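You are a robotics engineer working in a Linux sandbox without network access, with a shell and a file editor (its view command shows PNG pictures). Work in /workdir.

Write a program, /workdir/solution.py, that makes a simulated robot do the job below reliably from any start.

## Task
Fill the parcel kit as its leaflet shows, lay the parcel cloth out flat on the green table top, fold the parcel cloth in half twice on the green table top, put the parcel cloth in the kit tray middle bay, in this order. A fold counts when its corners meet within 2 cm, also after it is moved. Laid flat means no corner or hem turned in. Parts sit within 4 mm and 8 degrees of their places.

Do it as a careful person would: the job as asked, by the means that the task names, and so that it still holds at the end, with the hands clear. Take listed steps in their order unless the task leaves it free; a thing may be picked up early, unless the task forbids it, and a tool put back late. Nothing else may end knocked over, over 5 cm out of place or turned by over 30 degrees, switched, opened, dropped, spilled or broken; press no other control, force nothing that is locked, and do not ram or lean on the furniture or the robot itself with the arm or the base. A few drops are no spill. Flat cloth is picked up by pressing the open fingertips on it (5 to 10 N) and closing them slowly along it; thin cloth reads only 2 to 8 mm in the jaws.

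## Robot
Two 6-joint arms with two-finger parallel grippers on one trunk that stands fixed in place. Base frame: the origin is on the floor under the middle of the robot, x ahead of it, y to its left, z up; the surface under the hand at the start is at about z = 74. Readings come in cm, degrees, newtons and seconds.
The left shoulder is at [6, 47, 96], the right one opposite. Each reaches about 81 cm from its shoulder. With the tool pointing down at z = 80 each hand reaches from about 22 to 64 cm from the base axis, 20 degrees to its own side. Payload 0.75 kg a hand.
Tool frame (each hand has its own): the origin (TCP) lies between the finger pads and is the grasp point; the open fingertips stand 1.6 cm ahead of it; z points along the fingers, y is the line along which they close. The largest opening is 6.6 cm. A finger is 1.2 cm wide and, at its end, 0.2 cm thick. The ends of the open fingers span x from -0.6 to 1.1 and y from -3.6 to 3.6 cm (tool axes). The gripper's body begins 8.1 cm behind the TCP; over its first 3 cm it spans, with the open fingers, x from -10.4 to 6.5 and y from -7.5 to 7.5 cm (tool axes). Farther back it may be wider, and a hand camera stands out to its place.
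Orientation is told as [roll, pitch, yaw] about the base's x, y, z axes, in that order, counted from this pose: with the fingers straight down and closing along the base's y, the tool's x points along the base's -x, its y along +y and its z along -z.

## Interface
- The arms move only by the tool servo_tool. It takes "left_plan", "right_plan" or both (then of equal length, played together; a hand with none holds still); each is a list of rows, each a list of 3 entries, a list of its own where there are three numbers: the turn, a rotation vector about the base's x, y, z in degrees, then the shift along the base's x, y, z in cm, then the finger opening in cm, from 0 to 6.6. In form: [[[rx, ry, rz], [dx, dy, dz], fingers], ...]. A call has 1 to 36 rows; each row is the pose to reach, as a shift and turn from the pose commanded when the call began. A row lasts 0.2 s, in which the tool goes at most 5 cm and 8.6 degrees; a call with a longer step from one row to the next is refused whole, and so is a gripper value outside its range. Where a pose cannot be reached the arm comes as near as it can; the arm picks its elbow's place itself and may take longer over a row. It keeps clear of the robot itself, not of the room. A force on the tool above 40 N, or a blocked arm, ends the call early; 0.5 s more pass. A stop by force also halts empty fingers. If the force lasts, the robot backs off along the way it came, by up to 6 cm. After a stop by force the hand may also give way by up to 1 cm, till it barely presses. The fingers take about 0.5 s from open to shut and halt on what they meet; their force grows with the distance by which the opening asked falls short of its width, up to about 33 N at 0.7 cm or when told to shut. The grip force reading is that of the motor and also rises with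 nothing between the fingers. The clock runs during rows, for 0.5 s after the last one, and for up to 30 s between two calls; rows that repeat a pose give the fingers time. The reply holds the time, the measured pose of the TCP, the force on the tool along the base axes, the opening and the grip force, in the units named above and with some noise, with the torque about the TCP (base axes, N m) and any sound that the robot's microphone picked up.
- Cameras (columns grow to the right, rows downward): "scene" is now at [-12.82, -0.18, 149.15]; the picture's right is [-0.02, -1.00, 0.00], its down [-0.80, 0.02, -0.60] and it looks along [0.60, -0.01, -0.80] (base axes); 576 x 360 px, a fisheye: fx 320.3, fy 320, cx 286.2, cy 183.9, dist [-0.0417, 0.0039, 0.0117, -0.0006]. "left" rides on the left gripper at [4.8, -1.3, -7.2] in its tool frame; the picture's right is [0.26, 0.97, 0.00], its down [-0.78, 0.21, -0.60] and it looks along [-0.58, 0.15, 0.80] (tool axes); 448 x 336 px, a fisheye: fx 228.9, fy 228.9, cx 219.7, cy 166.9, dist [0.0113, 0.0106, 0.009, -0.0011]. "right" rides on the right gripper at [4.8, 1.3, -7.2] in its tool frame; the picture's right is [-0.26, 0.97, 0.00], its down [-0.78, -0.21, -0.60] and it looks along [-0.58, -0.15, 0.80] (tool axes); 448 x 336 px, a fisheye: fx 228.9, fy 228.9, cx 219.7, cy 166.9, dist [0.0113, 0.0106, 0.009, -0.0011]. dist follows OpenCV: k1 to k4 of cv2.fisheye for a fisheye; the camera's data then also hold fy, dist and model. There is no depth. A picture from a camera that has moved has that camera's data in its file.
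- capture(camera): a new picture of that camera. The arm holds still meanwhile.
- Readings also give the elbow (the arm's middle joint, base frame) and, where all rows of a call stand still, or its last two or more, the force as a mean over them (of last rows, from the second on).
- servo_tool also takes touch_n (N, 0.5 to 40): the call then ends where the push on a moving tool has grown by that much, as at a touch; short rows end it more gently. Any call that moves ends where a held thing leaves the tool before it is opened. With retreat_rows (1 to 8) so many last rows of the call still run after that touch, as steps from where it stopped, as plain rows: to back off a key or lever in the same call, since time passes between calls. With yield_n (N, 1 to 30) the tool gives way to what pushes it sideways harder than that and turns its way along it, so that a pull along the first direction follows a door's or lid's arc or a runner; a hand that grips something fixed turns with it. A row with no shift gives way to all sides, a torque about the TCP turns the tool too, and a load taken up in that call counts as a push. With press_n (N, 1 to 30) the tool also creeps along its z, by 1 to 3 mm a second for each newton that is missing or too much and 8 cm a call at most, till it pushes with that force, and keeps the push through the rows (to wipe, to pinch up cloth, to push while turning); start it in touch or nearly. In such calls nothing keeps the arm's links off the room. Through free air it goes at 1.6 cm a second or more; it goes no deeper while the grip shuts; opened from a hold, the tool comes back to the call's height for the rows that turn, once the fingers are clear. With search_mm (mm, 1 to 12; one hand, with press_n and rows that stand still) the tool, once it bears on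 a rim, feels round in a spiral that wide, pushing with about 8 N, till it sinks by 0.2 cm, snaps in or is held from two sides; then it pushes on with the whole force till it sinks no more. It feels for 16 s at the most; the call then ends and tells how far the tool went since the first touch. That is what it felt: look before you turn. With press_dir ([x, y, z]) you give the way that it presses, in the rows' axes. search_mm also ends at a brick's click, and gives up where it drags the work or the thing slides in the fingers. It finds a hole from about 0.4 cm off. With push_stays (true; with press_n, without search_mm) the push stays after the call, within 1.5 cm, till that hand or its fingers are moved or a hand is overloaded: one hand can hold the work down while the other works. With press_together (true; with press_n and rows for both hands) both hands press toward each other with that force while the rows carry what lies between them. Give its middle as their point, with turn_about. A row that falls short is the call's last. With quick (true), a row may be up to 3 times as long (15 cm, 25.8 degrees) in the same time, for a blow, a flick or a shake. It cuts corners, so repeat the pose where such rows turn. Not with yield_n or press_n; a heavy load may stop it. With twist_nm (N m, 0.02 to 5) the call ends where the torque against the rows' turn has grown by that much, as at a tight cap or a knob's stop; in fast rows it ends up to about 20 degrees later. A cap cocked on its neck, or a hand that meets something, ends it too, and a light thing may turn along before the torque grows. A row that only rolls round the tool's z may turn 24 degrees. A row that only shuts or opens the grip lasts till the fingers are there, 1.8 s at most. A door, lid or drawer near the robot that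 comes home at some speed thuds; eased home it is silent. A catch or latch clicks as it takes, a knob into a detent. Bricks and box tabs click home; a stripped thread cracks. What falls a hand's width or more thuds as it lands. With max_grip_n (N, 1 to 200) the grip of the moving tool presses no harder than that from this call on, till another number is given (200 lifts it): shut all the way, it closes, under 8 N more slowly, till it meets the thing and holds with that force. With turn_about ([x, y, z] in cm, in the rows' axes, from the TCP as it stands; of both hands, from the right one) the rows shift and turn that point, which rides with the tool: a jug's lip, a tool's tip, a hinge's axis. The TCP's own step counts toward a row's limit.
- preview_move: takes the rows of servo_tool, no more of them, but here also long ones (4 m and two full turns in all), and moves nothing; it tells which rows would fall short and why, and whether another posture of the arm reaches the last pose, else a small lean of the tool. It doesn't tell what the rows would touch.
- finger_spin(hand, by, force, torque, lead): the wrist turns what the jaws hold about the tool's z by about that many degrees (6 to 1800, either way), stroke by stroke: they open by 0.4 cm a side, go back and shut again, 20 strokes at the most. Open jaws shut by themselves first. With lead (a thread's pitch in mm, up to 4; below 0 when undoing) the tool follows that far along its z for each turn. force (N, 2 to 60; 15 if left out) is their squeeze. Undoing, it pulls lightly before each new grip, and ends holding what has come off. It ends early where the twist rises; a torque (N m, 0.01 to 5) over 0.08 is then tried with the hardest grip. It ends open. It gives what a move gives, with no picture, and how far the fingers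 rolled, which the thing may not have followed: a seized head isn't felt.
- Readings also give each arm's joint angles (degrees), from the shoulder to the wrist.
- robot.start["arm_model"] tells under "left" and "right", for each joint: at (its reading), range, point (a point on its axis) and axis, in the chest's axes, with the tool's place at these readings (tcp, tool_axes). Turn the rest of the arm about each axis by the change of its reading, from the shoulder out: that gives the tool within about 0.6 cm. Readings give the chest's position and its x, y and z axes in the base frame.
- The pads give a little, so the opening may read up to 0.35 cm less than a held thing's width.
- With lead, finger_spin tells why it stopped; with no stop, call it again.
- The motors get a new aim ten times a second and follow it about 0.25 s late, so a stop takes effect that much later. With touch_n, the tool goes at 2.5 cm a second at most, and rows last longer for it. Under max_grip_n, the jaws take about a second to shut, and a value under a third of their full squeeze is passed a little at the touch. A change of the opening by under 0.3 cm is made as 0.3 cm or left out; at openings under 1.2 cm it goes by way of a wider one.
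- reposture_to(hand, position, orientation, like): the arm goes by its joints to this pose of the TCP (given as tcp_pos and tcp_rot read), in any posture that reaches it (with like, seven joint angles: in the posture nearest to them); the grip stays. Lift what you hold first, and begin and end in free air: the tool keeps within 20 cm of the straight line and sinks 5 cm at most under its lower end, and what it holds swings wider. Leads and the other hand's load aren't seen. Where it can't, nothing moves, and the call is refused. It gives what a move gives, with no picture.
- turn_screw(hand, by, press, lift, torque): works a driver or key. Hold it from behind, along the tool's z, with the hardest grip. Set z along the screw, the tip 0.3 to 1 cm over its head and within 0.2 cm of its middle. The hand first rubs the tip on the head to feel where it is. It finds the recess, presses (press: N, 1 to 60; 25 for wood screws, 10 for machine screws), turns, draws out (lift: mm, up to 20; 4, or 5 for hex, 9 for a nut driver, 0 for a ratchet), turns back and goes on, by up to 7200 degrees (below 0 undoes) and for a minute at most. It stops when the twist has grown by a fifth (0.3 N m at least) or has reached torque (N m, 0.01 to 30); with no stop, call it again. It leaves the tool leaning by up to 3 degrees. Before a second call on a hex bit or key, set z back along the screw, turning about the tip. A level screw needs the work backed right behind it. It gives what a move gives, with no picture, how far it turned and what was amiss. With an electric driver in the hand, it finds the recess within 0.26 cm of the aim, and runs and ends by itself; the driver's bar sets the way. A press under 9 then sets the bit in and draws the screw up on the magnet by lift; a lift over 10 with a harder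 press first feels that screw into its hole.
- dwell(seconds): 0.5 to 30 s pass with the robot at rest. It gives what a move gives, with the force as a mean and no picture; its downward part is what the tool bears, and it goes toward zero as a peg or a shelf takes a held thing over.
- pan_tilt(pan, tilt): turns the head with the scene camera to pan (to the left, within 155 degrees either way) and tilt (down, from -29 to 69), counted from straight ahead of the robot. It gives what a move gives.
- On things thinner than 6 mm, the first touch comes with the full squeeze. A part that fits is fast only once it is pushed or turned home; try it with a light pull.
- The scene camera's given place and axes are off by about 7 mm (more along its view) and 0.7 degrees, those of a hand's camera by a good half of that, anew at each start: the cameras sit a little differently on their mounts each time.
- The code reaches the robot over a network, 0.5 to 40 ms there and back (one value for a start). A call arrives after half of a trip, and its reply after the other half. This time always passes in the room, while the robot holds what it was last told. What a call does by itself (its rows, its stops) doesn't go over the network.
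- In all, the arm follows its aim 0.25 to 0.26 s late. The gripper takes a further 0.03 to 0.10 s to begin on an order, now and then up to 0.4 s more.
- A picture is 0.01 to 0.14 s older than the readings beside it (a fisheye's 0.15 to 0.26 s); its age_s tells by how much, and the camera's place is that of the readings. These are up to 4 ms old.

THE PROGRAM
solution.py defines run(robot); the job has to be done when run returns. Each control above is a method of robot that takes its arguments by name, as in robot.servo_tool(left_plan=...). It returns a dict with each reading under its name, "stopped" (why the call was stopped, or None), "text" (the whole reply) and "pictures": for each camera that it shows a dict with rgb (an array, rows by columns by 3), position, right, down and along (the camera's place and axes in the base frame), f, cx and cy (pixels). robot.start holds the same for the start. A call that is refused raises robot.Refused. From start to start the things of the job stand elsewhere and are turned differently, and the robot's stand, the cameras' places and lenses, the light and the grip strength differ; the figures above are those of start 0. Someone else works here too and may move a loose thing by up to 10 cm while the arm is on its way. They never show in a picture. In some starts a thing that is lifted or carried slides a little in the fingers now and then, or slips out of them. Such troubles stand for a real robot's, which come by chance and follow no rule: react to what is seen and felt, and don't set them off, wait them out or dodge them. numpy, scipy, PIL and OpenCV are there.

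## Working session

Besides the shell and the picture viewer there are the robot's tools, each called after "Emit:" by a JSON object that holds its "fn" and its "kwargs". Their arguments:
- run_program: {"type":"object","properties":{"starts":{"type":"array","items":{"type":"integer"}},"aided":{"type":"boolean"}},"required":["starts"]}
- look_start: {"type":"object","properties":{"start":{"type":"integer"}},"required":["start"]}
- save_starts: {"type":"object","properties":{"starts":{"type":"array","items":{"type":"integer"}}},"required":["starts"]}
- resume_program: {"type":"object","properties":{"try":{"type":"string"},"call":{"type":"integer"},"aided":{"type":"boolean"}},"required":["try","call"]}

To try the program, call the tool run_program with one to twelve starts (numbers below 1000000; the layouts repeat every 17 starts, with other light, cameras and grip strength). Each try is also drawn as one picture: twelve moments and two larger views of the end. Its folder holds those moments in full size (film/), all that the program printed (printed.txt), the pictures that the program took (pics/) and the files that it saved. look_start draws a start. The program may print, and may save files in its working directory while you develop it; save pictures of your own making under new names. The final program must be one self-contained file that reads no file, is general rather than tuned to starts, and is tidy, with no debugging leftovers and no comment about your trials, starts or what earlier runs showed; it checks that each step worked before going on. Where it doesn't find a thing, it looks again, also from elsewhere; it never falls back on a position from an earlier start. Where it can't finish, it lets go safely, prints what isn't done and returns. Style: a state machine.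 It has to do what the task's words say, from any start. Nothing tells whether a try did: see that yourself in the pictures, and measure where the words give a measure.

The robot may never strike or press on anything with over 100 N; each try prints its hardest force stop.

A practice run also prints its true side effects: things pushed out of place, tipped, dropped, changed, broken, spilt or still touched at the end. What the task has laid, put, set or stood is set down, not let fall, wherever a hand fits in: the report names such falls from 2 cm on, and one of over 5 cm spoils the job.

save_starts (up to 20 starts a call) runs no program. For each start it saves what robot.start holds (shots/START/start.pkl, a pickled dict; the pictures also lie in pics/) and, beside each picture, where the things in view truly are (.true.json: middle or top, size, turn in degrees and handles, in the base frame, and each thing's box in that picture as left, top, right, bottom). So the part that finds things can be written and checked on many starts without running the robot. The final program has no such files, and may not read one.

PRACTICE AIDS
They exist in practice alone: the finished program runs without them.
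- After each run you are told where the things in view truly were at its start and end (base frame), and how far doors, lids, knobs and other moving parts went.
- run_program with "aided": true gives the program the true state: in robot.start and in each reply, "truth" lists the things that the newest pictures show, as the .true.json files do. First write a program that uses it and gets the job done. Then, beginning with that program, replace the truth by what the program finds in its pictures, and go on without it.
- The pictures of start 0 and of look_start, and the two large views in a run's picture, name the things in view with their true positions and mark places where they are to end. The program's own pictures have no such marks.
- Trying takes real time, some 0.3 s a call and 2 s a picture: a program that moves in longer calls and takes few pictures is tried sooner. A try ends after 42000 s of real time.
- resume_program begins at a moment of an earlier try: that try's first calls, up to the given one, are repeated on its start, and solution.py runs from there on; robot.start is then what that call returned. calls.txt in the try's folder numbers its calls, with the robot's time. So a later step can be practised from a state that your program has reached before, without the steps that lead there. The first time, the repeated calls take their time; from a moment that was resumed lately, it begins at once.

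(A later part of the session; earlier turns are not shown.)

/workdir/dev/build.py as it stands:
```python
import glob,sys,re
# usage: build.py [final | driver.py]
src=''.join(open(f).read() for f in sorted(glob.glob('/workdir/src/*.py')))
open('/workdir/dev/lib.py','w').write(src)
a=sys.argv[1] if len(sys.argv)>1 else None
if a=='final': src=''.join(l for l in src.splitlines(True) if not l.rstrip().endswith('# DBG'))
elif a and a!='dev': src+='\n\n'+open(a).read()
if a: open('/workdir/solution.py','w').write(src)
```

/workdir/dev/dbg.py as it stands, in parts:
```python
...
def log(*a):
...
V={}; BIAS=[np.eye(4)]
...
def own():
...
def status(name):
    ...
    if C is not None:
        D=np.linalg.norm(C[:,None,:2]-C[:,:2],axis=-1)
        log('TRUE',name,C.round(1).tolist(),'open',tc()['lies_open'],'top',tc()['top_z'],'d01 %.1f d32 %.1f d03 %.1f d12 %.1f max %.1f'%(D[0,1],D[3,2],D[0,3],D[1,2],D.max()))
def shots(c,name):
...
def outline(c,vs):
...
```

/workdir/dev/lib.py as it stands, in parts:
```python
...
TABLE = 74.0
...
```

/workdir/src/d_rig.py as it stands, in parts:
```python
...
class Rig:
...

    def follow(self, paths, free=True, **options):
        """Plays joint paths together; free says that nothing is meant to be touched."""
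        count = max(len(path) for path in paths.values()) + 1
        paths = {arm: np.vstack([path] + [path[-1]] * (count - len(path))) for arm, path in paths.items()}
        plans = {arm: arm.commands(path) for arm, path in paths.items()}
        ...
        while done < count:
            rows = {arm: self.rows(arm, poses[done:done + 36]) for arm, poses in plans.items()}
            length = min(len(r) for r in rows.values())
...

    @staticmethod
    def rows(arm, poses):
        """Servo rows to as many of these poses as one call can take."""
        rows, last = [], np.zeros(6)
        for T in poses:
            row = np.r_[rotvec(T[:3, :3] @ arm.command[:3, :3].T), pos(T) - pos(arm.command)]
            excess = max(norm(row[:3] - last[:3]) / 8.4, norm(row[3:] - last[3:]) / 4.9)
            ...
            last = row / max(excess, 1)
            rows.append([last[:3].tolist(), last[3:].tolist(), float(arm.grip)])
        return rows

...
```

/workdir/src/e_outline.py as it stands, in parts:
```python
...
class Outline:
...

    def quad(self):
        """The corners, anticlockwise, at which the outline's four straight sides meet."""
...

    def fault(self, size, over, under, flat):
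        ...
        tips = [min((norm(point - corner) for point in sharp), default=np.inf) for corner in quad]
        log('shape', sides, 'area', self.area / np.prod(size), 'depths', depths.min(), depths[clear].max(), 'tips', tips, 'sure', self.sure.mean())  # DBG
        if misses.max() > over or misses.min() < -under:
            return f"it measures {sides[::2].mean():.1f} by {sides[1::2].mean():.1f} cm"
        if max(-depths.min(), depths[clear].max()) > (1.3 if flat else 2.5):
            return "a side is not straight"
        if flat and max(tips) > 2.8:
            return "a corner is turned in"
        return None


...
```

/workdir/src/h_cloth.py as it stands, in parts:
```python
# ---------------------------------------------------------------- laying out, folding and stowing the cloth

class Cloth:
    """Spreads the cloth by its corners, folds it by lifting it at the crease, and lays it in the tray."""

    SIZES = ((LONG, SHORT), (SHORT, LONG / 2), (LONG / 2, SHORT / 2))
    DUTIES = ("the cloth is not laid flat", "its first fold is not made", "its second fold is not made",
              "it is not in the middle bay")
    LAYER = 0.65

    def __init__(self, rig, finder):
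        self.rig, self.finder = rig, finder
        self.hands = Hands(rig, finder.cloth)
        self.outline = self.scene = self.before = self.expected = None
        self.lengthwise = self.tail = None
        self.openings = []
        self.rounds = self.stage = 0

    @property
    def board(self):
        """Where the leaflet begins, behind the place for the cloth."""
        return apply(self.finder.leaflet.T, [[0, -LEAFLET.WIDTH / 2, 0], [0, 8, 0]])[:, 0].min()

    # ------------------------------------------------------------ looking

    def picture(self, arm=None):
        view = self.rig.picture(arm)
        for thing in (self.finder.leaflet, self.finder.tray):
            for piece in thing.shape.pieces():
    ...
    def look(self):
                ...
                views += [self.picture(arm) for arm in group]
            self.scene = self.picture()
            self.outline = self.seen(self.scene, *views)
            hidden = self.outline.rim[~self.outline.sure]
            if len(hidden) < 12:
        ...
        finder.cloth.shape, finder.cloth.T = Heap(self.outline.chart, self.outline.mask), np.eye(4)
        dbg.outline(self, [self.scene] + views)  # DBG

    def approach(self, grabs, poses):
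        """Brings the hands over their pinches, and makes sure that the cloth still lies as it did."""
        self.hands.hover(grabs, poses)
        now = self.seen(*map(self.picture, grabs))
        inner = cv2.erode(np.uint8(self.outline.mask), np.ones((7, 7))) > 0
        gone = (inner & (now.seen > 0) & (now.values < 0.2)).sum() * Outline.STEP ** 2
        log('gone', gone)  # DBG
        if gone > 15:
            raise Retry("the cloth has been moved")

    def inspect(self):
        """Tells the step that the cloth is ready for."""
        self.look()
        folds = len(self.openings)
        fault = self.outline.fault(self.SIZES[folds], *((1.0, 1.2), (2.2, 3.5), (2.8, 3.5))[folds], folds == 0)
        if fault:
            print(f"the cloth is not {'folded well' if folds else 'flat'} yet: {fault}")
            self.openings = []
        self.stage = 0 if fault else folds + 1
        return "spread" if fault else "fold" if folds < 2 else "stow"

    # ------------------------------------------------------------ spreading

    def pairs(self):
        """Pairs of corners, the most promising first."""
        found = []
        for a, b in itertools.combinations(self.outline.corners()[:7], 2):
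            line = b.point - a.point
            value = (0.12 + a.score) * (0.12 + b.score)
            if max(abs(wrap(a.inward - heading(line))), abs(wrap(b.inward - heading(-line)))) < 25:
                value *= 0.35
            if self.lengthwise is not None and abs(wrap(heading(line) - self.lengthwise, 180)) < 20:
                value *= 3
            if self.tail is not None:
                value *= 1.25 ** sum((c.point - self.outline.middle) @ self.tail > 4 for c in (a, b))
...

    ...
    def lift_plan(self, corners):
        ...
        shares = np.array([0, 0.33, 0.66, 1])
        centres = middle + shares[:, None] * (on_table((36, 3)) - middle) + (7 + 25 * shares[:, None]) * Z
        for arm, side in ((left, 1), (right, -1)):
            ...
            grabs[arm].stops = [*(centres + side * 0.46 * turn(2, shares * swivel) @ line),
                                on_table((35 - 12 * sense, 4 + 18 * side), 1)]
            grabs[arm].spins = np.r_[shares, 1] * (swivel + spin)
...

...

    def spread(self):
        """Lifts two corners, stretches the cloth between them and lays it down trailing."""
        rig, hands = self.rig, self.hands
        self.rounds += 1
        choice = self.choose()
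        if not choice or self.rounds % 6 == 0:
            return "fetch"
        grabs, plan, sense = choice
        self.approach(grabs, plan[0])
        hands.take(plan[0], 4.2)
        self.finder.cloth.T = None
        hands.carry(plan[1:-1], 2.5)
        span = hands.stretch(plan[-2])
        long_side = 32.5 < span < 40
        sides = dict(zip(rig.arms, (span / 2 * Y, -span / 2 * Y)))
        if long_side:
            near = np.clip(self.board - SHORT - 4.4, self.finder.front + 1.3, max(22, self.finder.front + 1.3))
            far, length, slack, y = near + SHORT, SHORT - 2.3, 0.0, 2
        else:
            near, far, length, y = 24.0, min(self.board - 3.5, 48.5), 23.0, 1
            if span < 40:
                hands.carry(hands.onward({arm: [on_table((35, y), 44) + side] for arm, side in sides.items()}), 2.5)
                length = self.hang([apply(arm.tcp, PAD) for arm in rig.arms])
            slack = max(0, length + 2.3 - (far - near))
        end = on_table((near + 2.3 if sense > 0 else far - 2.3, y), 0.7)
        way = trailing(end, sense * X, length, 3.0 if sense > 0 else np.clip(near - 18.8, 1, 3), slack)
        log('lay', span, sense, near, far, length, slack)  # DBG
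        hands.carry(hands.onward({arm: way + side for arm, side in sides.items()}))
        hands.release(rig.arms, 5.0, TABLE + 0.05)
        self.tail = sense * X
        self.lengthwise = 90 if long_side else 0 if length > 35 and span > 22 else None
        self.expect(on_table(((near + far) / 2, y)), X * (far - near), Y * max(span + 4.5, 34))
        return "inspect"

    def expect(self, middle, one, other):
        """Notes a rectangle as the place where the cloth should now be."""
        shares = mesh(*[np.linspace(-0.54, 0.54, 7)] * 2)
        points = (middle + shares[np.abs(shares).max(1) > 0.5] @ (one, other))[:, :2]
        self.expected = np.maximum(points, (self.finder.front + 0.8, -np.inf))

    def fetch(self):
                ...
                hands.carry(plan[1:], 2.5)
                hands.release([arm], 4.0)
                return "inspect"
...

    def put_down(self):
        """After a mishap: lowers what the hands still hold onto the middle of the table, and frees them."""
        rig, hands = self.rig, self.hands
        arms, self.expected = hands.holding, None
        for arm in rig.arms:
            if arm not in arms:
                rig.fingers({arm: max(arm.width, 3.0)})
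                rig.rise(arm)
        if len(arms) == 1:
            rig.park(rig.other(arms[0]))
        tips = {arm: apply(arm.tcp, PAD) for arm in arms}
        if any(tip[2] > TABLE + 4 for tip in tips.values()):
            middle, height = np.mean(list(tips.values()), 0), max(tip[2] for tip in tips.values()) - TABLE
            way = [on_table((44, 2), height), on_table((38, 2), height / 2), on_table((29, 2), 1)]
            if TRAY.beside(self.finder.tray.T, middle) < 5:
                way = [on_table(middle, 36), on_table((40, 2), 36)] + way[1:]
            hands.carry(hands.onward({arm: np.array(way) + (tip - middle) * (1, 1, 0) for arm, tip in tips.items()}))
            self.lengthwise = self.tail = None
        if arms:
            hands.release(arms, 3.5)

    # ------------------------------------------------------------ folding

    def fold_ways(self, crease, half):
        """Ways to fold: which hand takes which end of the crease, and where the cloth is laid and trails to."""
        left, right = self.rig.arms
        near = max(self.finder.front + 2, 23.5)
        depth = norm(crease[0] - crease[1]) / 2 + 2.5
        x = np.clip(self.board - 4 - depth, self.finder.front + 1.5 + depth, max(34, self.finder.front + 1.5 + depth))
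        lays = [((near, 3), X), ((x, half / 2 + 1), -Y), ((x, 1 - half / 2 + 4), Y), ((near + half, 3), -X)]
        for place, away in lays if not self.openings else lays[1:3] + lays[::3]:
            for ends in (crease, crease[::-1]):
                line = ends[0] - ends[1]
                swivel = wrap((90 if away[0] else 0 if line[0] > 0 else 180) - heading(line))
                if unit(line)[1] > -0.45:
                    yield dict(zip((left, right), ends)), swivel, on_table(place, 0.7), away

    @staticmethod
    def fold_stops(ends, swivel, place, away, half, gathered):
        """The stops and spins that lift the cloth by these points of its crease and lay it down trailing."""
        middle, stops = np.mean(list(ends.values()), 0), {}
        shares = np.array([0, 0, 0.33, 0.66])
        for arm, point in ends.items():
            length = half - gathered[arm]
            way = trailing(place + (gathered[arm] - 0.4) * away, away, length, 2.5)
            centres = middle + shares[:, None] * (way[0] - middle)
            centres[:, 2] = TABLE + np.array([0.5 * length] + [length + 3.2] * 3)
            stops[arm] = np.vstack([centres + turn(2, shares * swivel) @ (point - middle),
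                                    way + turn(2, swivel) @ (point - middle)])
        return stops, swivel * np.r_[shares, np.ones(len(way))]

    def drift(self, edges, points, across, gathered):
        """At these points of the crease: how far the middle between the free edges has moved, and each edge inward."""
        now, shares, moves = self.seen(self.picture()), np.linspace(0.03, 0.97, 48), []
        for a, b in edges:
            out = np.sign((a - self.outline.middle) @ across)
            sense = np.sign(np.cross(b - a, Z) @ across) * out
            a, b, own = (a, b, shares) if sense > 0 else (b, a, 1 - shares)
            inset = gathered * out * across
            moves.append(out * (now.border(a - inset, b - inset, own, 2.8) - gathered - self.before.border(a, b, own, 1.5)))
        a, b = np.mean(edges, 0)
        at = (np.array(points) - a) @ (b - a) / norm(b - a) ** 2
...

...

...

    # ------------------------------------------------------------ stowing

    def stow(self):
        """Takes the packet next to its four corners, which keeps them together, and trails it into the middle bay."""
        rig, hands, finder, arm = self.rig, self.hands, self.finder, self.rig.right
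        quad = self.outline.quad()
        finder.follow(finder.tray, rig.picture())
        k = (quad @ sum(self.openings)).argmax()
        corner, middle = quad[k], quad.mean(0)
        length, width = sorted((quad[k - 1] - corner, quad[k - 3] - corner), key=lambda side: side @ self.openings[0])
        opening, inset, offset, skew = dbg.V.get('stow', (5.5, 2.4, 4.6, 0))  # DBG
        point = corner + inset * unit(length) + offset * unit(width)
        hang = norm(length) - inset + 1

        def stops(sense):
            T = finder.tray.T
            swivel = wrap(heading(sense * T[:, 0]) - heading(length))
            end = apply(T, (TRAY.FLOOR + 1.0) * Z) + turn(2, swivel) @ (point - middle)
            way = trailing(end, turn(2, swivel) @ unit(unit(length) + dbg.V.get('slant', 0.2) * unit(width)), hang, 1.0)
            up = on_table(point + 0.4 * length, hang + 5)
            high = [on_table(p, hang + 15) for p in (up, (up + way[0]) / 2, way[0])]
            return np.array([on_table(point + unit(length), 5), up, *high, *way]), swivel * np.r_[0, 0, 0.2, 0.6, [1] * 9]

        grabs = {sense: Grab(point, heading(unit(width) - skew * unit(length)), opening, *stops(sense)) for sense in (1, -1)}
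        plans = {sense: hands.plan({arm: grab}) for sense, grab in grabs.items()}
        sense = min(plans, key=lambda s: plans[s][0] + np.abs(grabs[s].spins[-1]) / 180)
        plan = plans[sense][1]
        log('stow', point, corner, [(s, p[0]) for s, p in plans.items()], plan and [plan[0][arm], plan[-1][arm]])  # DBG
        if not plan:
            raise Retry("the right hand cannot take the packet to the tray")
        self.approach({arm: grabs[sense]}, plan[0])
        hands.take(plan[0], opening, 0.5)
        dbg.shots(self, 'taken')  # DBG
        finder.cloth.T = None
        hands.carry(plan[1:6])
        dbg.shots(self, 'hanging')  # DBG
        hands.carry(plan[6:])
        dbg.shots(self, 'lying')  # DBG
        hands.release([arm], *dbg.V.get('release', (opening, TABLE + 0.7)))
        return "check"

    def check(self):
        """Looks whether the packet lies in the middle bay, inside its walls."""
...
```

View /workdir/pics/a.png

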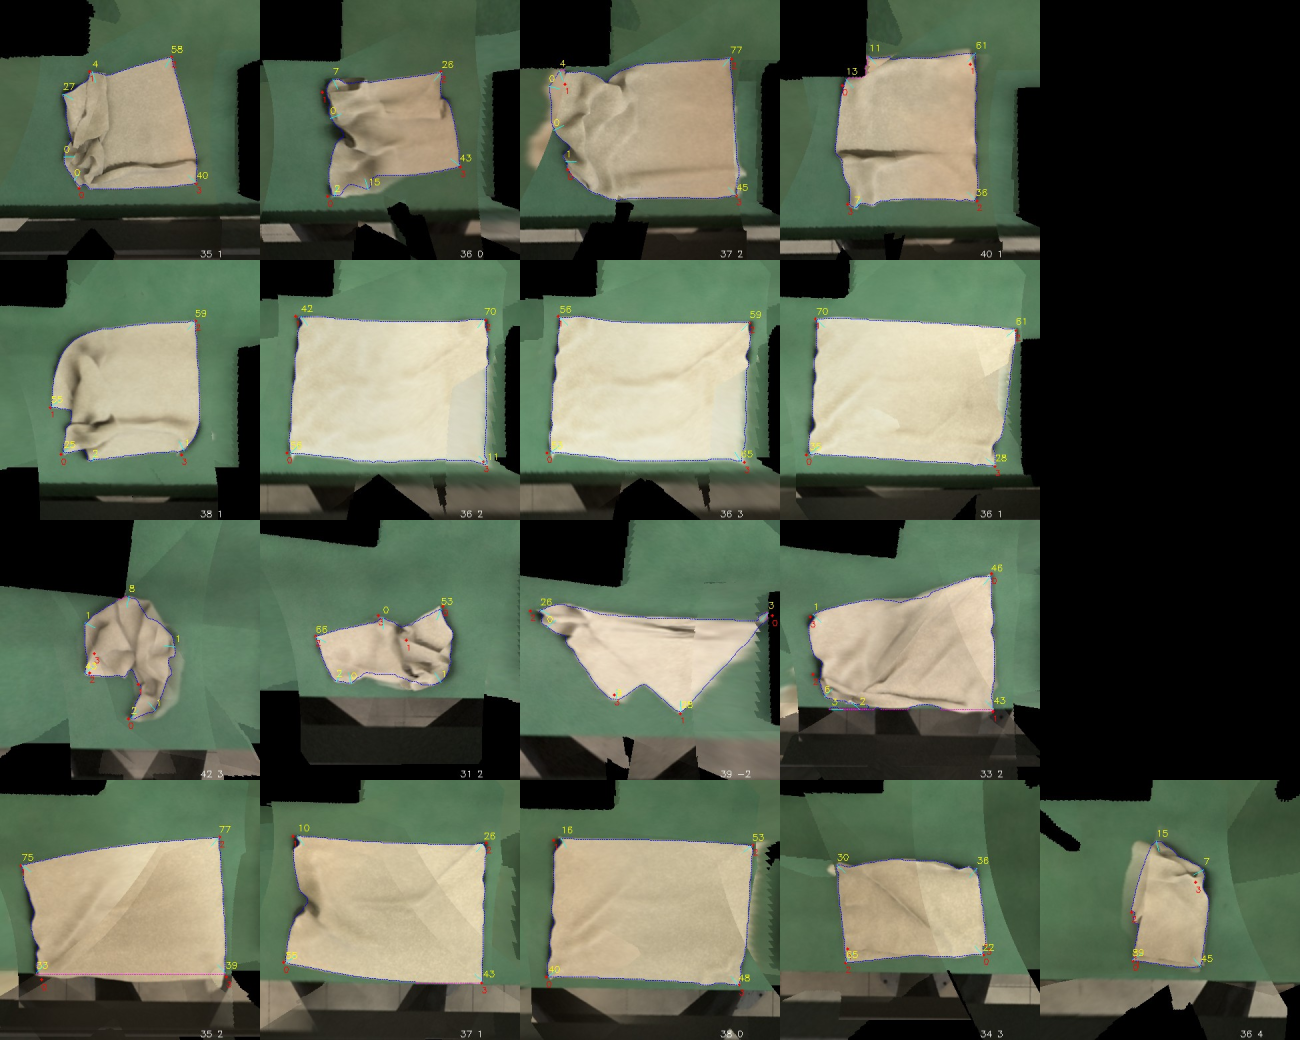

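```bash
cd /workdir && cp -r src src_014 && python3 - <<'EOF'
p='src/d_rig.py'; s=open(p).read()
s=s.replace('''    def follow(self, paths, free=True, **options):
        """Plays joint paths together; free says that nothing is meant to be touched."""
        count = max(len(path) for path in paths.values()) + 1
''','''    def follow(self, paths, free=True, openings=None, **options):
        """Plays joint paths together, the fingers going evenly to any openings; free: nothing is to be touched."""
        count = max(len(path) for path in paths.values()) + 1
        grips = {arm: np.full(count, arm.grip) for arm in paths}
        for arm, opening in (openings or {}).items():
            arm.grip = opening
            grips[arm] = np.interp(np.arange(count), (-1, count - 2), (arm.width, opening)).clip(0, OPEN)
''')
s=s.replace("rows = {arm: self.rows(arm, poses[done:done + 36]) for arm, poses in plans.items()}","rows = {arm: self.rows(arm, poses[done:done + 36], grips[arm][done:]) for arm, poses in plans.items()}")
s=s.replace("    def rows(arm, poses):","    def rows(arm, poses, grips):")
s=s.replace('''        for T in poses:
            row = np.r_''','''        for T, grip in zip(poses, grips):
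            row = np.r_''')
s=s.replace("rows.append([last[:3].tolist(), last[3:].tolist(), float(arm.grip)])","rows.append([last[:3].tolist(), last[3:].tolist(), float(grip)])")
open(p,'w').write(s)

p='src/e_outline.py'; s=open(p).read()
s=s.replace('''    def quad(self):''','''    def tip(self, corner, one, other, span, reach):
        """Where the two edges meet that leave about this corner in these directions; None if they are not seen."""
        shares = np.linspace(0.1, 1, 28)
        for reach in (reach, 0.7):
            moves = []
            for along, inward in ((one, other), (other, one)):
                ends = (corner, corner + span * along)
                line = (*ends, shares) if np.cross(along, inward)[2] > 0 else (*ends[::-1], 1 - shares)
                moves.append(straight(shares, self.border(*line, reach))[0] * inward)
            corner = corner - sum(moves)
            if np.isnan(corner).any():
                return None
        return corner

    def hem(self, a, b):
        """The share of the straight way from a to b that runs along the rim."""
        return (norm(np.linspace(a, b, 25)[:, None, :2] - self.rim).min(1) < 1.2).mean()

    def quad(self):''')
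s=s.replace('''        if max(-depths.min(), depths[clear].max()) > (1.3 if flat else 2.5):
            return "a side is not straight"
        if flat and max(tips) > 2.8:
            return "a corner is turned in"
''','''        if max(-depths.min(), depths[clear].max()) > (1.6 if flat else 2.5):
            return "a side is not straight"
        if flat and max(tips) > 1.8:
            return "a corner is turned in"
        if flat and cv2.contourArea(polygon) < 0.945 * np.prod(size):
            return "it is wrinkled"
''')
s=s.replace("'area', self.area / np.prod(size),","'area', self.area / np.prod(size), cv2.contourArea(polygon) / np.prod(size),")
open(p,'w').write(s)
EOF
cat > src/g_cloth.py <<'EOF'
# ---------------------------------------------------------------- handling cloth

LEANS = np.array([np.zeros(3)] + [angle * axis for angle in (12, 24, 36, 48) for axis in ring(12)])


def trailing(end, away, length, drag, slack=0.0):
    """Stops that lay hanging cloth down so that it trails from just short of end in the direction away.

    Its tail is dragged a little; the slack is piled up halfway along.
    """
    shares, piled = np.array([[1.0, 1.0, 0.75, 0.5, 0.5, 0.25, 0.1], [1, 1, 1, 1, 0, 0, 0]])[..., None]
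    length -= slack
    stops = (end + ((length + drag) * shares - 0.09 * length * np.sin(np.pi * shares)) * away
             + (length * shares + slack * piled + 0.7) * Z)
    stops[0] += 2.5 * Z
    return stops


def upright_yaw(T):
    return heading(swing(T[:3, 2], -Z) @ T[:3, 1]) - 90


class Grab:
    """A pinch: the open fingertips stand about a point, and the hand moves on by its draw while they shut.

    They close along a heading, give or take the slack. The cloth is then carried through the stops (places for
    the fingertips, with the hand's spins about the vertical) to the landing, a pinch that is undone.
    """

    def __init__(self, point, closing, opening, draw=np.zeros(3), slack=0):
        self.point, self.closing, self.opening, self.draw, self.slack = point, closing, opening, draw, slack
        self.stops, self.spins, self.landing = (), (), None

    @property
    def shut(self):
        return self.point + self.draw


def nip(corner, along, across, opening, angle, margins):
    """The pinch that gathers a corner and leaves the rest of the cloth lying; its edges run along and across.

    The fingers close at this angle to the first edge, and start so far in from the corner.
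    """
    a, b = opening / 2 * turn(2, angle)[:2, 0]
    draw = a * along + b * across
    return Grab(corner + margins[0] * along + margins[1] * across + draw, heading(a * along - b * across), opening, draw)


class Hands:
    """Pinches cloth with one hand or both, carries it and lays it down."""

    def __init__(self, rig, cloth):
        self.rig, self.cloth = rig, cloth

    @property
    def holding(self):
        return [arm for arm in self.rig.arms if arm.grip == 0 and not arm.load and arm.width > 0.07]

    # ------------------------------------------------------------ planning

    def stances(self, arm, point, yaw):
        """Poses and costs for holding the fingertips at a point."""
        R = np.array([rot(lean) for lean in LEANS]) @ tool(yaw)
        poses = pose(point - R @ PAD, R)
        return poses, (norm(LEANS) / 30) ** 2 + self.rig.effort(arm, poses, poses, 1.5, [self.cloth])

    def footings(self, arm, grab, yaw):
        """For each yaw about this one: that yaw, and poses and costs for the shut fingers, with both tips down."""
        pitches = np.arange(-48, 49, 4)
        for off in range(-grab.slack, grab.slack + 1, 15):
            R = tool(yaw + off, pitches)
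            poses = pose(grab.point - R @ PAD, R)
            poses[:, 2, 3] += grab.point[2] - lowest_tip(poses)
            efforts = self.rig.effort(arm, poses, shifted(poses, 5 * Z), grab.opening, [self.cloth])
            if grab.draw.any():
                poses = shifted(poses, grab.draw)
                efforts = np.maximum(efforts, self.rig.effort(arm, poses, poses, 1.5, [self.cloth]))
            yield yaw + off, poses, (pitches / 28) ** 2 + (off / 25) ** 2 + efforts

    def pinches(self, arm, grab):
        return [entry for flip in (-90, 90) for entry in self.footings(arm, grab, grab.closing + flip)
                if np.isfinite(entry[2]).any()]

    def landings(self, arm, grab, yaw):
        """Poses and costs for undoing this pinch, for a hand that comes with about this yaw."""
        _, poses, costs = zip(*self.footings(arm, grab, yaw + wrap(grab.closing + 90 - yaw, 180)))
        return np.concatenate(poses), np.concatenate(costs)

    def ease(self, arm, grab):
        return min((costs.min() for _, _, costs in self.pinches(arm, grab)), default=np.inf)

    def courses(self, arm, grab):
        """For each yaw at which the hand can pinch: the poses and costs at the pinch, each stop and the landing."""
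        for yaw, poses, costs in self.pinches(arm, grab):
            last = [self.landings(arm, grab.landing, yaw + grab.spins[-1])] if grab.landing else []
            course = [(poses, costs)]
            for stop, spin in zip(grab.stops, grab.spins):
                if all(np.isfinite(costs).any() for _, costs in course + last):
                    course.append(self.stances(arm, stop, yaw + spin))
            if all(np.isfinite(costs).any() for _, costs in course + last):
                yield course + last

    def together(self, choices, before):
        """The cheapest cost and poses, one of each hand's choices, that keep the hands apart."""
        ranked = []
        for arm, (poses, costs) in choices.items():
            if before:
                jumps = np.abs(arm.ik(poses)[0] - arm.ik(before[arm])[0]).max(1)
                costs = np.where(jumps < 150, costs + norm(poses[:, :3, 2] - before[arm][:3, 2]), np.inf)
            best = np.argsort(costs)[:min(28, np.isfinite(costs).sum())]
            centres, radii = arm.balls(poses[best], 2.5)
            ranked.append([(costs[k], poses[k], (own, radii)) for k, own in zip(best, centres)])
        for entries in sorted(itertools.product(*ranked), key=lambda entries: sum(e[0] for e in entries)):
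            if len(entries) == 1 or apart(entries[0][2], entries[1][2]) > 2.0:
                return sum(e[0] for e in entries), {arm: e[1] for arm, e in zip(choices, entries)}
        return np.inf, None

    def plan(self, grabs):
        """The cost, and the hands' poses at the pinch, each stop and the landing."""
        def least(courses):
            return sum(costs.min() * (0.2 if k else 1) for course in courses for k, (_, costs) in enumerate(course))

        best = (np.inf, None)
        options = itertools.product(*(list(self.courses(arm, grab)) for arm, grab in grabs.items()))
        for courses in sorted(options, key=least)[:25]:
            total, plan = 0, []
            for choices in zip(*courses):
                if max(total, least(courses)) < best[0]:
                    cost, poses = self.together(dict(zip(grabs, choices)), plan and plan[-1])
                    total += cost * (0.2 if plan else 1)
                    plan.append(poses)
            if len(plan) == len(courses[0]) and total < best[0]:
                best = (total, plan)
        return best

    def onward(self, stops, landings=None):
        """The poses that take the hands on through these stops, and to their landings; None if there are none."""
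        yaws = {arm: upright_yaw(arm.tcp) for arm in stops}
        steps = [{arm: self.stances(arm, point, yaws[arm]) for arm, point in zip(stops, points)}
                 for points in zip(*stops.values())]
        if landings:
            steps.append({arm: self.landings(arm, grab, yaws[arm]) for arm, grab in landings.items()})
        plan = [{arm: arm.tcp for arm in stops}]
        for choices in steps:
            plan.append(self.together(choices, plan[-1])[1])
            if not plan[-1]:
                return None
        return plan[1:]

    # ------------------------------------------------------------ moving

    def hover(self, grabs, poses):
        for arm, grab in grabs.items():
            arm.grip = grab.opening
        above = {arm: shifted(T, 5 * Z - grabs[arm].draw) for arm, T in poses.items()}
        goals = {arm: arm.park for arm in self.rig.arms if norm(pos(arm.tcp) - pos(arm.park)) > 3} | above
        crowded = len(above) == 2 and apart(*(arm.balls(T, OPEN) for arm, T in above.items())) < 7
        if crowded:
            middle = np.mean([pos(T) for T in above.values()], 0)
            goals = {arm: shifted(T, 1.5 * unit(pos(T) - middle) + 5 * unit(arm.shoulder - pos(T)) + 3 * Z)
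                     for arm, T in above.items()}
        self.rig.go_all(goals)
        if crowded:
            self.rig.glide({arm: [T] for arm, T in above.items()})

    def press(self, poses, force):
        """Presses the fingertips down at these poses; gives the poses at which they bear."""
        def push(poses):
            self.rig.must({arm: np.array([arm.pressing(arm.ik(T)[0], share * force) for share in (0, 0.4, 0.8, 1)])
                           for arm, T in poses.items()}, free=False)

        self.rig.glide({arm: [shifted(T, 0.3 * Z)] for arm, T in poses.items()}, 0.6, free=False)
        push(poses)
        gaps = {arm: arm.tcp[2, 3] - T[2, 3] for arm, T in poses.items()}
        others = {arm: shifted(poses[arm], (gap - 0.1 * (gap > 0)) * Z) for arm, gap in gaps.items() if abs(gap - 0.05) > 0.25}
        if others:
            push(others)
        log('pressed', [(pos(a.tcp) - pos(T), a.force, a.tcp[2, 1] * 57, a.tcp[2, 0] * 57) for a, T in poses.items()])  # DBG
        return poses | others

    def stroke(self, poses, moves, openings, force):
        """Presses the fingertips down and draws them along, while they slowly go to these openings."""
        poses = self.press(poses, force)
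        rows = int(max(abs(openings[arm] - arm.width) for arm in poses) / 0.35) + 1
        shares = np.linspace(0, 1, rows + 1)[1:, None]
        paths = {arm: np.array([arm.pressing(q, force) for q in arm.ik(shifted(T, shares * moves[arm]))[0]])
                 for arm, T in poses.items()}
        self.rig.must(paths, free=False, openings=openings, max_grip_n=200)
        log('stroked', [(pos(a.tcp) - pos(T) - moves[a], a.force, a.width) for a, T in poses.items()])  # DBG

    def lift(self, arms, height):
        """Raises the fingertips to this height, whether or not the pleats stay in them."""
        for _ in range(2):
            paths = {arm: self.rig.way(arm, [shifted(arm.tcp, (TABLE + height - lowest_tip(arm.tcp)) * Z)], 0.9)
                     for arm in arms}
            if not self.rig.follow(paths, free=False):
                break
        log('lifted', [a.width for a in arms])  # DBG

    def take(self, grabs, poses, least=0.12, force=9):
        """Pinches until each hand holds cloth of at least this thickness."""
        for attempt in range(4):
            starts = {arm: shifted(T, -grabs[arm].draw) for arm, T in poses.items()}
            self.rig.glide({arm: [shifted(T, Z)] for arm, T in starts.items()})
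            self.stroke(starts, {arm: grabs[arm].draw for arm in poses}, dict.fromkeys(poses, 0), force + attempt)
            self.lift(poses, 2.0)
            poses = {arm: T for arm, T in poses.items() if arm.width < (least if attempt < 2 else 0.07)}
            if not poses:
                return
            for arm in poses:
                grabs[arm].opening = min(OPEN, grabs[arm].opening + 0.5)
            if any(grabs[arm].draw.any() for arm in poses):
                self.undo(grabs, poses)
            else:
                self.rig.fingers({arm: grabs[arm].opening for arm in poses})
        raise Retry("a pinch caught no cloth")

    def carry(self, plan, step=2.0):
        if not plan:
            raise Retry("the hands cannot carry the cloth that way")
        self.rig.glide({arm: [poses[arm] for poses in plan] for arm in plan[0]}, step, free=False)
        if len(self.holding) < len(plan[0]):
            raise Retry("the cloth has left the fingers")

    def stretch(self, poses):
        """Draws the hands apart along y until the cloth holds them back; tells how far apart they are then."""
        left, right = self.rig.arms
        for _ in range(22):
            poses = {left: shifted(poses[left], 0.8 * Y), right: shifted(poses[right], -0.8 * Y)}
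            self.carry([poses], 1.0)
            span = norm(apply(left.tcp, PAD) - apply(right.tcp, PAD))
            if (poses[left] - poses[right] - left.tcp + right.tcp)[1, 3] > 0.6 or span > 41:
                break
        return span

    def undo(self, grabs, poses):
        """Opens the fingers while they press, which smooths their pleats out again."""
        self.stroke(poses, {arm: -grabs[arm].draw for arm in poses}, {arm: grabs[arm].opening for arm in poses},
                    dbg.V.get('undo', 6))
        self.rig.glide({arm: [shifted(arm.tcp, 1.5 * Z)] for arm in poses}, 0.8, free=False)

    def lay(self, grabs, plan):
        """Carries the cloth along the plan, undoes the pinches at its end, and draws the hands back."""
        self.carry(plan and plan[:-1] + [{arm: shifted(T, 0.9 * Z) for arm, T in plan[-1].items()}])
        dbg.shots(self, 'landing')  # DBG
        self.undo(grabs, plan[-1])
        self.rig.glide({arm: [shifted(arm.tcp, 7 * Z)] for arm in grabs})

    def release(self, arms):
        self.rig.fingers({arm: 4.0 for arm in arms}, step=1.5)
        self.rig.glide({arm: [shifted(arm.tcp, 2 * Z), shifted(arm.tcp, 9 * Z)] for arm in arms}, 1.8)

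EOF
grep -n "class Tray" -A45 src/b_vision.py | head -90
```

```text
265:class Tray(Slab):
266-    name = "kit tray"
267-    materials = ("wood",)
268-    half = np.array([12.9, 15.6, 1.5])
269-    top = TABLE + 3
270-    SIDE_BAY = 12.57
271-    MIDDLE_BAY = (12.5, 9.45)
272-    FLOOR = -2.6
273-
274-    def __init__(self):
275-        self.lines = np.vstack(box_edges(0, 12.75, 15.45, 1, 0.6)
276-                               + [line_edge((-12, s * 9.7), (12, s * 9.7), (0, s)) for s in (1, -1)])
277-
278-    def distance(self, points):
279-        bay = box_distance(points - (50 + self.FLOOR) * Z, (*self.MIDDLE_BAY, 50))
280-        return np.maximum(super().distance(points), -bay)
281-
282-    def pieces(self):
283-        """The corners of convex pieces that cover it when it is filled."""
284-        return [mesh((-12.9, 12.9), (-15.6, 15.6), (-3, 0)), mesh((-11, 11), (-14.3, 14.3), (0, 6.6))]
285-
286-    def pattern(self, xy):
287-        beyond = (np.abs(xy) - self.half[:2]).max(-1)
288-        return np.where(beyond < -2, 0.1, np.where(beyond < 0, 1.0, np.where(beyond < 1.5, -1.0, 0.0)))
289-
290-    def respond(self, view, T, profile, width):
291-        """How much each place along each profile looks like the bright top of a thin wall."""
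292-        gap = np.clip(np.round(0.55 * width), 3, 9).astype(int)
293-        middle = (profile(-1) + profile(0) + profile(1)) / 3
294-        a, b = (middle[..., :2].sum(-1) - profile(s * gap)[..., :2].sum(-1) for s in (1, -1))
295-        woody = (middle[..., 0] > 1.08 * middle[..., 1]) & (middle[..., 1] > 1.12 * middle[..., 2])
296-        return woody * np.sqrt(np.maximum(0.8 * np.minimum(a, b) + 0.1 * (a + b), 0) / 12)
297-
298-
299-class Leaflet:
300-    """A board that leans back on a prop; its origin is the middle of its lower edge."""
301-    name = "leaflet"
302-    WIDTH, DEPTH, TOP = 42.0, 19.3, np.array([13.2, 0.0, 26.5])
303-
304-    def distance(self, points):
305-        return np.max([points @ np.cross(unit(self.TOP), Y), points[..., 0] - self.DEPTH,
306-                       box_distance(points[..., 1:], (self.WIDTH / 2, self.TOP[2]))], 0)
307-
308-    def pieces(self):
309-        """The corners of convex pieces that cover it."""
310-        ends = np.linspace(-0.53, 0.53, 5)[:, None, None] * self.WIDTH * Y + [-0.3 * X, self.TOP + Z, self.DEPTH * X]
```

```bash
cd /workdir && python3 - <<'EOF'
p='src/h_cloth.py'; s=open(p).read()
def cut(a,b): return s[s.index(a):s.index(b)]
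head='''# ---------------------------------------------------------------- laying out, folding and stowing the cloth

class Cloth:
    """Spreads the cloth by its corners, folds it twice, and lays it in the tray."""

    SIZES = ((LONG, SHORT), (SHORT, LONG / 2), (LONG / 2, SHORT / 2))
    DUTIES = ("the cloth is not laid flat", "its first fold is not made", "its second fold is not made",
              "it is not in the middle bay")
    LAYER = 0.08

    def __init__(self, rig, finder):
        self.rig, self.finder = rig, finder
        self.hands = Hands(rig, finder.cloth)
        self.outline = self.expected = None
        self.lengthwise = self.tail = self.stack = None
        self.rounds = self.folds = self.misses = self.stage = 0

    @property
    def board(self):
        """Where the leaflet begins, behind the place for the cloth."""
        return apply(self.finder.leaflet.T, [[0, -LEAFLET.WIDTH / 2, 0], [0, 8, 0]])[:, 0].min()

    @property
    def wall(self):
        """Where the tray begins, to the right of the place for the cloth."""
        return apply(self.finder.tray.T, TRAY.pieces()[0])[:, 1].max()

'''
looking=cut('    # ------------------------------------------------------------ looking','    def approach(')
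looking=looking.replace('''            self.scene = self.picture()
            self.outline = self.seen(self.scene, *views)
''','''            scene = self.picture()
            self.outline = self.seen(scene, *views)
''').replace('[self.scene] + views','[scene] + views')
looking+='''    def approach(self, grabs, poses):
        """Brings the hands over their pinches, makes sure that the cloth still lies as it did, and gives what they see."""
        self.hands.hover(grabs, poses)
        now = self.seen(*map(self.picture, grabs))
        inner = cv2.erode(np.uint8(self.outline.mask), np.ones((7, 7))) > 0
        gone = (inner & (now.seen > 0) & (now.values < 0.2)).sum() * Outline.STEP ** 2
        log('gone', gone)  # DBG
        if gone > 15:
            raise Retry("the cloth has been moved")
        return now

    def left_behind(self, corner, along, across):
        """Whether a layer still lies at a corner that has been lifted."""
        view = self.picture()
        points = corner + mesh(np.linspace(0.5, 3.3, 8), np.linspace(0.5, 6, 12)) @ (along, across)
        share = (sample(view.covered(), view.pixel(points)) * view.sees(points)).mean()
        log('behind', share, view.sees(points).mean()); dbg.shots(self, 'peek'); share = dbg.behind(corner, self.folds, share)  # DBG
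        return share > 0.15

    def inspect(self):
        """Tells the step that the cloth is ready for."""
        self.look()
        margins = ((1.2, 2.4), (2.2, 3.5), (2.8, 3.5))[self.folds]
        fault = self.outline.fault(self.SIZES[self.folds], *margins, self.folds == 0)
        if fault and self.folds and dbg.V.get('go on'): log('FAULT', fault); fault = None  # DBG
        if fault:
            print(f"the cloth is not {'folded well' if self.folds else 'flat'} yet: {fault}")
            self.folds = self.misses = 0
        self.stage = 0 if fault else self.folds + 1
        return "spread" if fault else "fold" if self.folds < 2 else "stow"

'''
spreading=cut('    # ------------------------------------------------------------ spreading','    def spread(self):')
spreading=spreading.replace('''                value *= 0.35
''','''                value *= 0.35
            elif self.outline.hem(a.point, b.point) > 0.85 and norm(line) > 22:
                value *= 5 if norm(line) > 36 else 2.5
''').replace("on_table((36, 3)) - middle) + (7","on_table((36, 6)) - middle) + (7").replace("4 + 18 * side), 1)]","11 + 18 * side), 1)]")
spreading+='''    def spread(self):
        """Lifts two corners, stretches the cloth between them and lays it down trailing."""
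        hands = self.hands
        self.rounds += 1
        choice = self.choose()
        if not choice or self.rounds % 6 == 0:
            return "fetch"
        grabs, plan, sense = choice
        self.approach(grabs, plan[0])
        hands.take(grabs, plan[0])
        self.finder.cloth.T = None
        hands.carry(plan[1:-1], 2.5)
        self.lay_out(hands.stretch(plan[-2]), sense)
        return "inspect"

    def lay_out(self, span, sense):
        """Lays down the cloth that hangs between the hands, trailing from them along x with this sense."""
        rig, hands, front = self.rig, self.hands, self.finder.front
        sides = dict(zip(rig.arms, (Y, -Y)))
        long_side = 32.5 < span < 40
        length = SHORT - 3 if span < 40 else 23.0
        if span <= 32.5:
            hands.carry(hands.onward({arm: [on_table((35, 4), 44) + span / 2 * side] for arm, side in sides.items()}), 2.5)
            length = self.hang([apply(arm.tcp, PAD) for arm in rig.arms])
        depth = min(length + 3, SHORT)
        near = np.clip(self.board - SHORT - 4.4, front + 1.3, max(22, front + 1.3)) + (SHORT - depth) / 2
        drag = 3.0 if sense > 0 else np.clip(near - 18.8, 1, 3)
        for back, aside in itertools.product((0, 1.5, 3.5), (0, -2.5, 3)):
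            middle = on_table((near + depth / 2, max(11 if span > 32.5 else 6, self.wall + 8 + span / 2) + aside))
            end = middle - sense * (depth / 2 - 3 - back) * X
            way = trailing(end, sense * X, length, drag, length + 3 - depth)
            draws = {arm: 1.5 * (sense * X - side) for arm, side in sides.items()}
            landings = {arm: Grab(end + span / 2 * side - draws[arm], upright_yaw(arm.tcp) + 90, 4.6, draws[arm], 30)
                        for arm, side in sides.items()}
            plan = hands.onward({arm: way + span / 2 * side for arm, side in sides.items()}, landings)
            if plan:
                break
        log('lay', span, sense, near, length, back, aside, plan and list(plan[-1].values()))  # DBG
        hands.lay(landings, plan)
        self.tail = sense * X
        self.lengthwise = 90 if long_side else 0 if length > 35 and span > 22 else None
        self.expect(middle, X * depth, Y * max(span + 6, 34))

'''
spreading+=cut('    def expect(self','    def put_down(').replace("hands.take(plan[0], 4.2)","hands.take({arm: grab}, plan[0])").replace("hands.release([arm], 4.0)","hands.release([arm])")
spreading+='''    def put_down(self):
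        """After a mishap: lowers what the hands still hold onto the middle of the table, and frees them."""
        rig, hands = self.rig, self.hands
        arms, self.expected = hands.holding, None
        for arm in rig.arms:
            if arm not in arms:
                rig.fingers({arm: max(arm.width, 3.0)})
                rig.rise(arm)
        if len(arms) == 1:
            rig.park(rig.other(arms[0]))
        tips = np.array([apply(arm.tcp, PAD) for arm in arms])
        if arms and (tips[:, 2].max() > TABLE + 4 or tips[:, 1].max() < self.wall):
            middle, height = tips.mean(0), tips[:, 2].max() - TABLE
            offsets = (tips - middle) * (1, 1, 0)
            offsets *= 15 / max(15, norm(offsets[0]))
            lifts = [on_table(middle, 36), on_table((38, 2), 36)] * int(middle[1] < self.wall + 5)
            for x, y in ((29, 6), (33, 9), (27, 0), (36, 3)):
                way = np.array((lifts or [on_table((42, y), min(height, 36))])
                               + [on_table((x + 7, y), min(height, 36) / 2 + 1), on_table((x, y), 1)])
                plan = hands.onward({arm: way + offset for arm, offset in zip(arms, offsets)})
                if plan:
                    hands.carry(plan)
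                    break
            self.lengthwise = self.tail = None
        if arms:
            hands.release(arms)

'''
folding='''    # ------------------------------------------------------------ folding

    def ends(self, corners, angle, layers):
        """The pinches at the two corners of an end that lies on so many layers; the first is the left hand's."""
        opening, margin = ((4.6, 0.8), (5.5 + 0.5 * min(self.misses, 2), 1.1))[self.folds]
        across = unit(corners[0] - corners[1])
        margins = (margin, margin + 0.8 * (1 - angle / 45))
        return {arm: nip(on_table(corner, self.LAYER * layers), np.cross(across, Z), inward, opening, angle, margins)
                for arm, corner, inward in zip(self.rig.arms, corners, (-across, across))}

    def tail_way(self, tail, hang):
        """Stops that let the cloth's tail down, drag it to its place, and lay half of the cloth out beyond it."""
        half = self.SIZES[self.folds][0] / 2
        touch = max(-4.5, self.finder.front + 1.2 - tail[0])
        return tail + np.array([(touch, hang + 5), (touch + 1.5, hang + 2), (0.22 * hang + 5.8, 0.78 * hang),
                                (half + 1.5, hang - half + 0.5)]) @ (X, Z)

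    def fold_grabs(self, corners, angle, tail):
        """The grabs that lift these corners, swivel them side by side, lay the tail down and land on it."""
        length, width = self.SIZES[self.folds]
        grabs = self.ends(corners, angle, self.folds)
        landings = self.ends(tail + np.outer((1, -1), width / 2 * Y), angle, 2 * self.folds + 1)
        across = unit(corners[0] - corners[1])
        along, swivel = np.cross(across, Z), wrap(90 - heading(across))
        middle = on_table(np.mean([grab.shut for grab in grabs.values()], 0))
        hang = length - (middle - corners.mean(0)) @ along
        shares = np.array([0, 0.33, 0.66, 1])
        peek = middle + 4 * along + 7 * Z
        centres = np.vstack([peek + shares[:, None] * (on_table((32, tail[1]), hang + 5) - peek), self.tail_way(tail, hang)])
        for arm, grab in grabs.items():
            grab.spins, grab.landing = swivel * np.r_[shares, 1, 1, 1, 1], landings[arm]
            grab.stops = centres + turn(2, grab.spins) @ (on_table(grab.shut) - middle)
        return grabs, hang

    def fold_ways(self):
        """Ways to fold, the best first: the corners to lift, the angle of their pinches, and the tail's place."""
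        quad, ends = self.outline.quad(), []
        sides = np.roll(quad, -1, 0) - quad
        for k in range(4):
            tip = self.outline.tip(quad[k], unit(sides[k]), -unit(sides[k - 1]), 5, 1.8)
            quad[k] = quad[k] if tip is None else tip
        for k in range(int(norm(sides[0]) > norm(sides[1])), 4, 2):
            if unit(sides[k])[1] < 0.55:
                ends.append(quad[[k, k - 3]])
        x = (np.clip(self.board - 24, 24.3, 25.5), 27.5)[self.folds]
        angles = ((45, 22, 0), (25, 12, 0))[self.folds]
        angles = dbg.V.get('angles', (angles, angles))[self.folds]  # DBG
        for angle, y in itertools.product(angles, ((6, 9, 3), (-1.5, 1, -4))[self.folds]):
            for corners in ends:
                yield corners, angle, on_table((max(x, self.finder.front + 4.5), y))

    def tail_corners(self, guesses, reach):
        """The corners of the tail as the head sees them near these guesses; None unless both lie flat."""
        now, corners = self.seen(self.picture()), []
        for guess, side in zip(guesses, (Y, -Y)):
            rim = on_table(now.rim[norm(now.rim - guess[:2]) < reach])
            point = rim[(rim @ (side - X)).argmax()] if len(rim) else guess
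            tip = now.tip(point, X, -side, 5.5, 1.2)
            log('tail', point[:2], tip)  # DBG
            if tip is not None and norm(tip - point) < 1.0:
                corners.append(tip)
        dbg.status('tail')  # DBG
        return np.array(corners) if len(corners) == 2 else None

    def lay_tail(self, tail, hang):
        """Lays the tail of the hanging cloth down until it lies well; gives its corners."""
        hands, width = self.hands, self.SIZES[self.folds][1]
        offset = np.subtract(*(apply(arm.tcp, PAD) for arm in self.rig.arms))[1] / 2 * Y
        for attempt in range(4):
            place = tail + 0.7 * attempt * X
            plan = hands.onward(dict(zip(self.rig.arms, self.tail_way(place, hang) + np.array([[offset], [-offset]]))))
            hands.carry(plan and plan[:1])
            self.rig.call("dwell", seconds=0.8)
            hands.carry(plan[1:], 1.6)
            corners = self.tail_corners(place + np.outer((1, -1), width / 2 * Y), 7)
            if corners is not None and abs(norm(corners[0] - corners[1]) - width) < 1.5 + 0.5 * attempt:
                return corners
        raise Retry("the tail of the cloth does not lie down flat")

    def fold(self):
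        """Lifts one end by its corners, lays the other end down first, and brings the corners onto its corners."""
        rig, hands, best = self.rig, self.hands, (np.inf,)
        for number, (corners, angle, tail) in enumerate(self.fold_ways()):
            if best[0] > 9 + 0.3 * number:
                grabs, hang = self.fold_grabs(corners, angle, tail)
                cost, plan = hands.plan(grabs)
                log('fold way', corners[:, :2].round(1).tolist(), angle, tail[:2], cost)  # DBG
                best = min(best, (cost + 0.3 * number, plan, grabs, hang, corners, angle, tail), key=lambda entry: entry[0])
        if len(best) == 1:
            print("the hands do not reach an end of the cloth")
            self.folds = 0
            return "spread"
        _, plan, grabs, hang, corners, angle, tail = best
        log('fold plan', angle, [list(p.values()) for p in (plan[0], plan[-1])])  # DBG
        across = unit(corners[0] - corners[1])
        along, inwards = np.cross(across, Z), (-across, across)
        now, poses = self.approach(grabs, plan[0]), dict(plan[0])
        for k, arm in enumerate(rig.arms):
            tip = now.tip(corners[k], along, inwards[k], 4, 1.2)
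            log('hover tip', corners[k][:2], tip)  # DBG
            if tip is not None:
                poses[arm], corners[k] = shifted(poses[arm], tip - corners[k]), tip
        dbg.status('before fold')  # DBG
        hands.take(grabs, poses, (0.12, 0.27)[self.folds], 9 + self.folds + min(self.misses, 2))
        dbg.shots(self, 'taken')  # DBG
        hands.carry(plan[1:2])
        k = (corners @ self.stack).argmax() if self.folds else 0
        if self.folds and self.left_behind(corners[k], along, inwards[k]):
            return self.put_back(grabs, poses)
        self.finder.cloth.T = None
        hands.carry(plan[2:5], 2.2)
        self.close(grabs, self.lay_tail(tail, hang), angle)
        self.stack = (Y, -Y)[k] * self.folds - X
        self.folds, self.misses = self.folds + 1, 0
        return "inspect"

    def close(self, grabs, corners, angle):
        """Rolls the upper half over, and lets its corners go on these corners of the tail."""
        hands, (length, width) = self.hands, self.SIZES[self.folds]
        shares, layers = np.array([[0.72], [0.48]]), 2 * self.folds + 1
        ends = {arm: grab.shut + Z for arm, grab in self.ends(corners, angle, layers).items()}
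        hands.carry(hands.onward({arm: end + (apply(arm.tcp, PAD) - end) * (shares - 0.1 * np.sin(np.pi * shares) * X)
                                  for arm, end in ends.items()}), 1.6)
        again = self.tail_corners(corners, 3)
        corners = corners if again is None else again
        landings = self.ends(corners, angle, layers)
        plan = hands.onward({arm: [grab.shut + 1.5 * X + 4 * Z] for arm, grab in landings.items()}, landings)
        log('close', corners[:, :2].round(2).tolist(), plan and list(plan[-1].values()))  # DBG
        for arm, landing in landings.items():
            landing.opening = grabs[arm].opening
        hands.lay(landings, plan)
        dbg.shots(self, 'folded')  # DBG
        self.expect(corners.mean(0) + length / 4 * X, length / 2 * X, width * Y)

    def put_back(self, grabs, poses):
        """Undoes pinches that have left a layer behind."""
        print("a layer of the cloth was left behind")
        self.hands.lay(grabs, [poses])
        self.expected, self.misses = self.outline.rim[::10], self.misses + 1
        return "inspect"

'''
stowing='''    # ------------------------------------------------------------ stowing

    def stow(self):
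        """Takes the packet next to its four corners, which keeps them together, and trails it into the middle bay."""
        rig, hands, finder, arm = self.rig, self.hands, self.finder, self.rig.right
        quad = self.outline.quad()
        finder.follow(finder.tray, rig.picture())
        k = (quad @ self.stack).argmax()
        corner, middle = quad[k], quad.mean(0)
        across, along = unit(np.array(sorted((quad[k - 1] - corner, quad[k - 3] - corner), key=norm)))
        pinches = ((0, (1.4, 4.5)), (45, (1.3, 1.3)), (90, (2.6, 1.4)))
        pinches = dbg.V.get('stow', pinches)  # DBG
        options = []
        for number, sense in itertools.product(range(len(pinches)), (1, -1)):
            grab = nip(on_table(corner, 3 * self.LAYER), along, across, OPEN, *pinches[(self.misses + number) % len(pinches)])
            swivel = wrap(heading(sense * finder.tray.T[:, 0]) - heading(along))
            R, away = turn(2, swivel), unit((middle - grab.shut) * (1, 1, 0))
            hang = ((quad - grab.shut) @ away).max()
            place = apply(finder.tray.T, TRAY.FLOOR * Z) + R @ (grab.point - middle)
            grab.landing = Grab(place, grab.closing + swivel, OPEN, R @ grab.draw)
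            way = trailing(grab.landing.shut, R @ away, hang, -1.5)
            up = grab.shut + 0.4 * hang * away
            high = [on_table(point, hang + 14) for point in (up, (up + way[0]) / 2, way[0])]
            grab.stops = np.array([grab.shut + 5 * away + 9 * Z, on_table(up, hang + 5), *high, *way])
            grab.spins = swivel * np.r_[0, 0, 0.2, 0.6, np.ones(len(way) + 1)]
            cost, plan = hands.plan({arm: grab})
            log('stow way', number, sense, cost)  # DBG
            options.append((cost + 6 * number + abs(swivel) / 180, plan, {arm: grab}))
        _, plan, grabs = min(options, key=lambda entry: entry[0])
        if not plan:
            raise Retry("the right hand cannot take the packet to the tray")
        log('stow', corner, grabs[arm].point, grabs[arm].closing, [plan[0][arm], plan[-1][arm]])  # DBG
        self.approach(grabs, plan[0])
        hands.take(grabs, plan[0], 0.3, 11)
        dbg.shots(self, 'taken')  # DBG
        hands.carry(plan[1:2])
        if self.left_behind(corner, along, across):
            return self.put_back(grabs, plan[0])
        finder.cloth.T = None
        hands.carry(plan[2:7])
        dbg.shots(self, 'hanging')  # DBG
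        hands.lay({arm: grabs[arm].landing}, plan[7:])
        return "check"

'''
s=head+looking+spreading+folding+stowing+s[s.index('    def check(self):'):]
open(p,'w').write(s)
p='dev/dbg.py'; d=open(p).read()
d+='''def behind(corner,folds,share):
    """the true verdict, where there is one"""
    C=own()
    if C is None or not V.get('true behind'): return share
    near=C[np.argsort(np.linalg.norm(C[:,:2]-corner[:2],axis=1))[:2*folds]]
    low=near[:,2].min()<75.6; log('true behind',low,near[:,2]); return float(low)
'''
d=d.replace("log('TRUE',name,C.round(1).tolist(),","log('TRUE',name,C.round(2).tolist(),").replace("D=np.linalg.norm(C[:,None,:2]-C[:,:2],axis=-1)","D=np.linalg.norm(C[:,None]-C,axis=-1)")
open(p,'w').write(d)
EOF
python3 dev/build.py; for s in 21 22 29 31; do grep -E "STATE fold|\] pressed|STATE stow|STATE spread" runs/014_start$s/log.txt | sed -E 's/\[[0-9]+ [0-9]+\] //; s/CHECKPOINT.*//' | awk '/STATE/{printf "\n%s: ",$2; next} {gsub(/[\[\]()]/," "); printf "%s/%s ",$4,$11}' | grep -E "fold|stow" | cut -c1-200; done
```

```text
fold: 0.07/0.03 0.07/ 
fold: 0.16/0. 0.12/ 0.14/ 0.03/ 0.1/0.05 
fold: 0.16/0.29 0.17/0.31 0.31/ 0.29/ 0.29/ 
fold: 0.14/0.17 0.19/ 0.15/ 
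fold: 0.19/0.31 
fold: -0./-0.03 -0.01/-0.04 0.03/ 
fold: 0.11/0.02 
```

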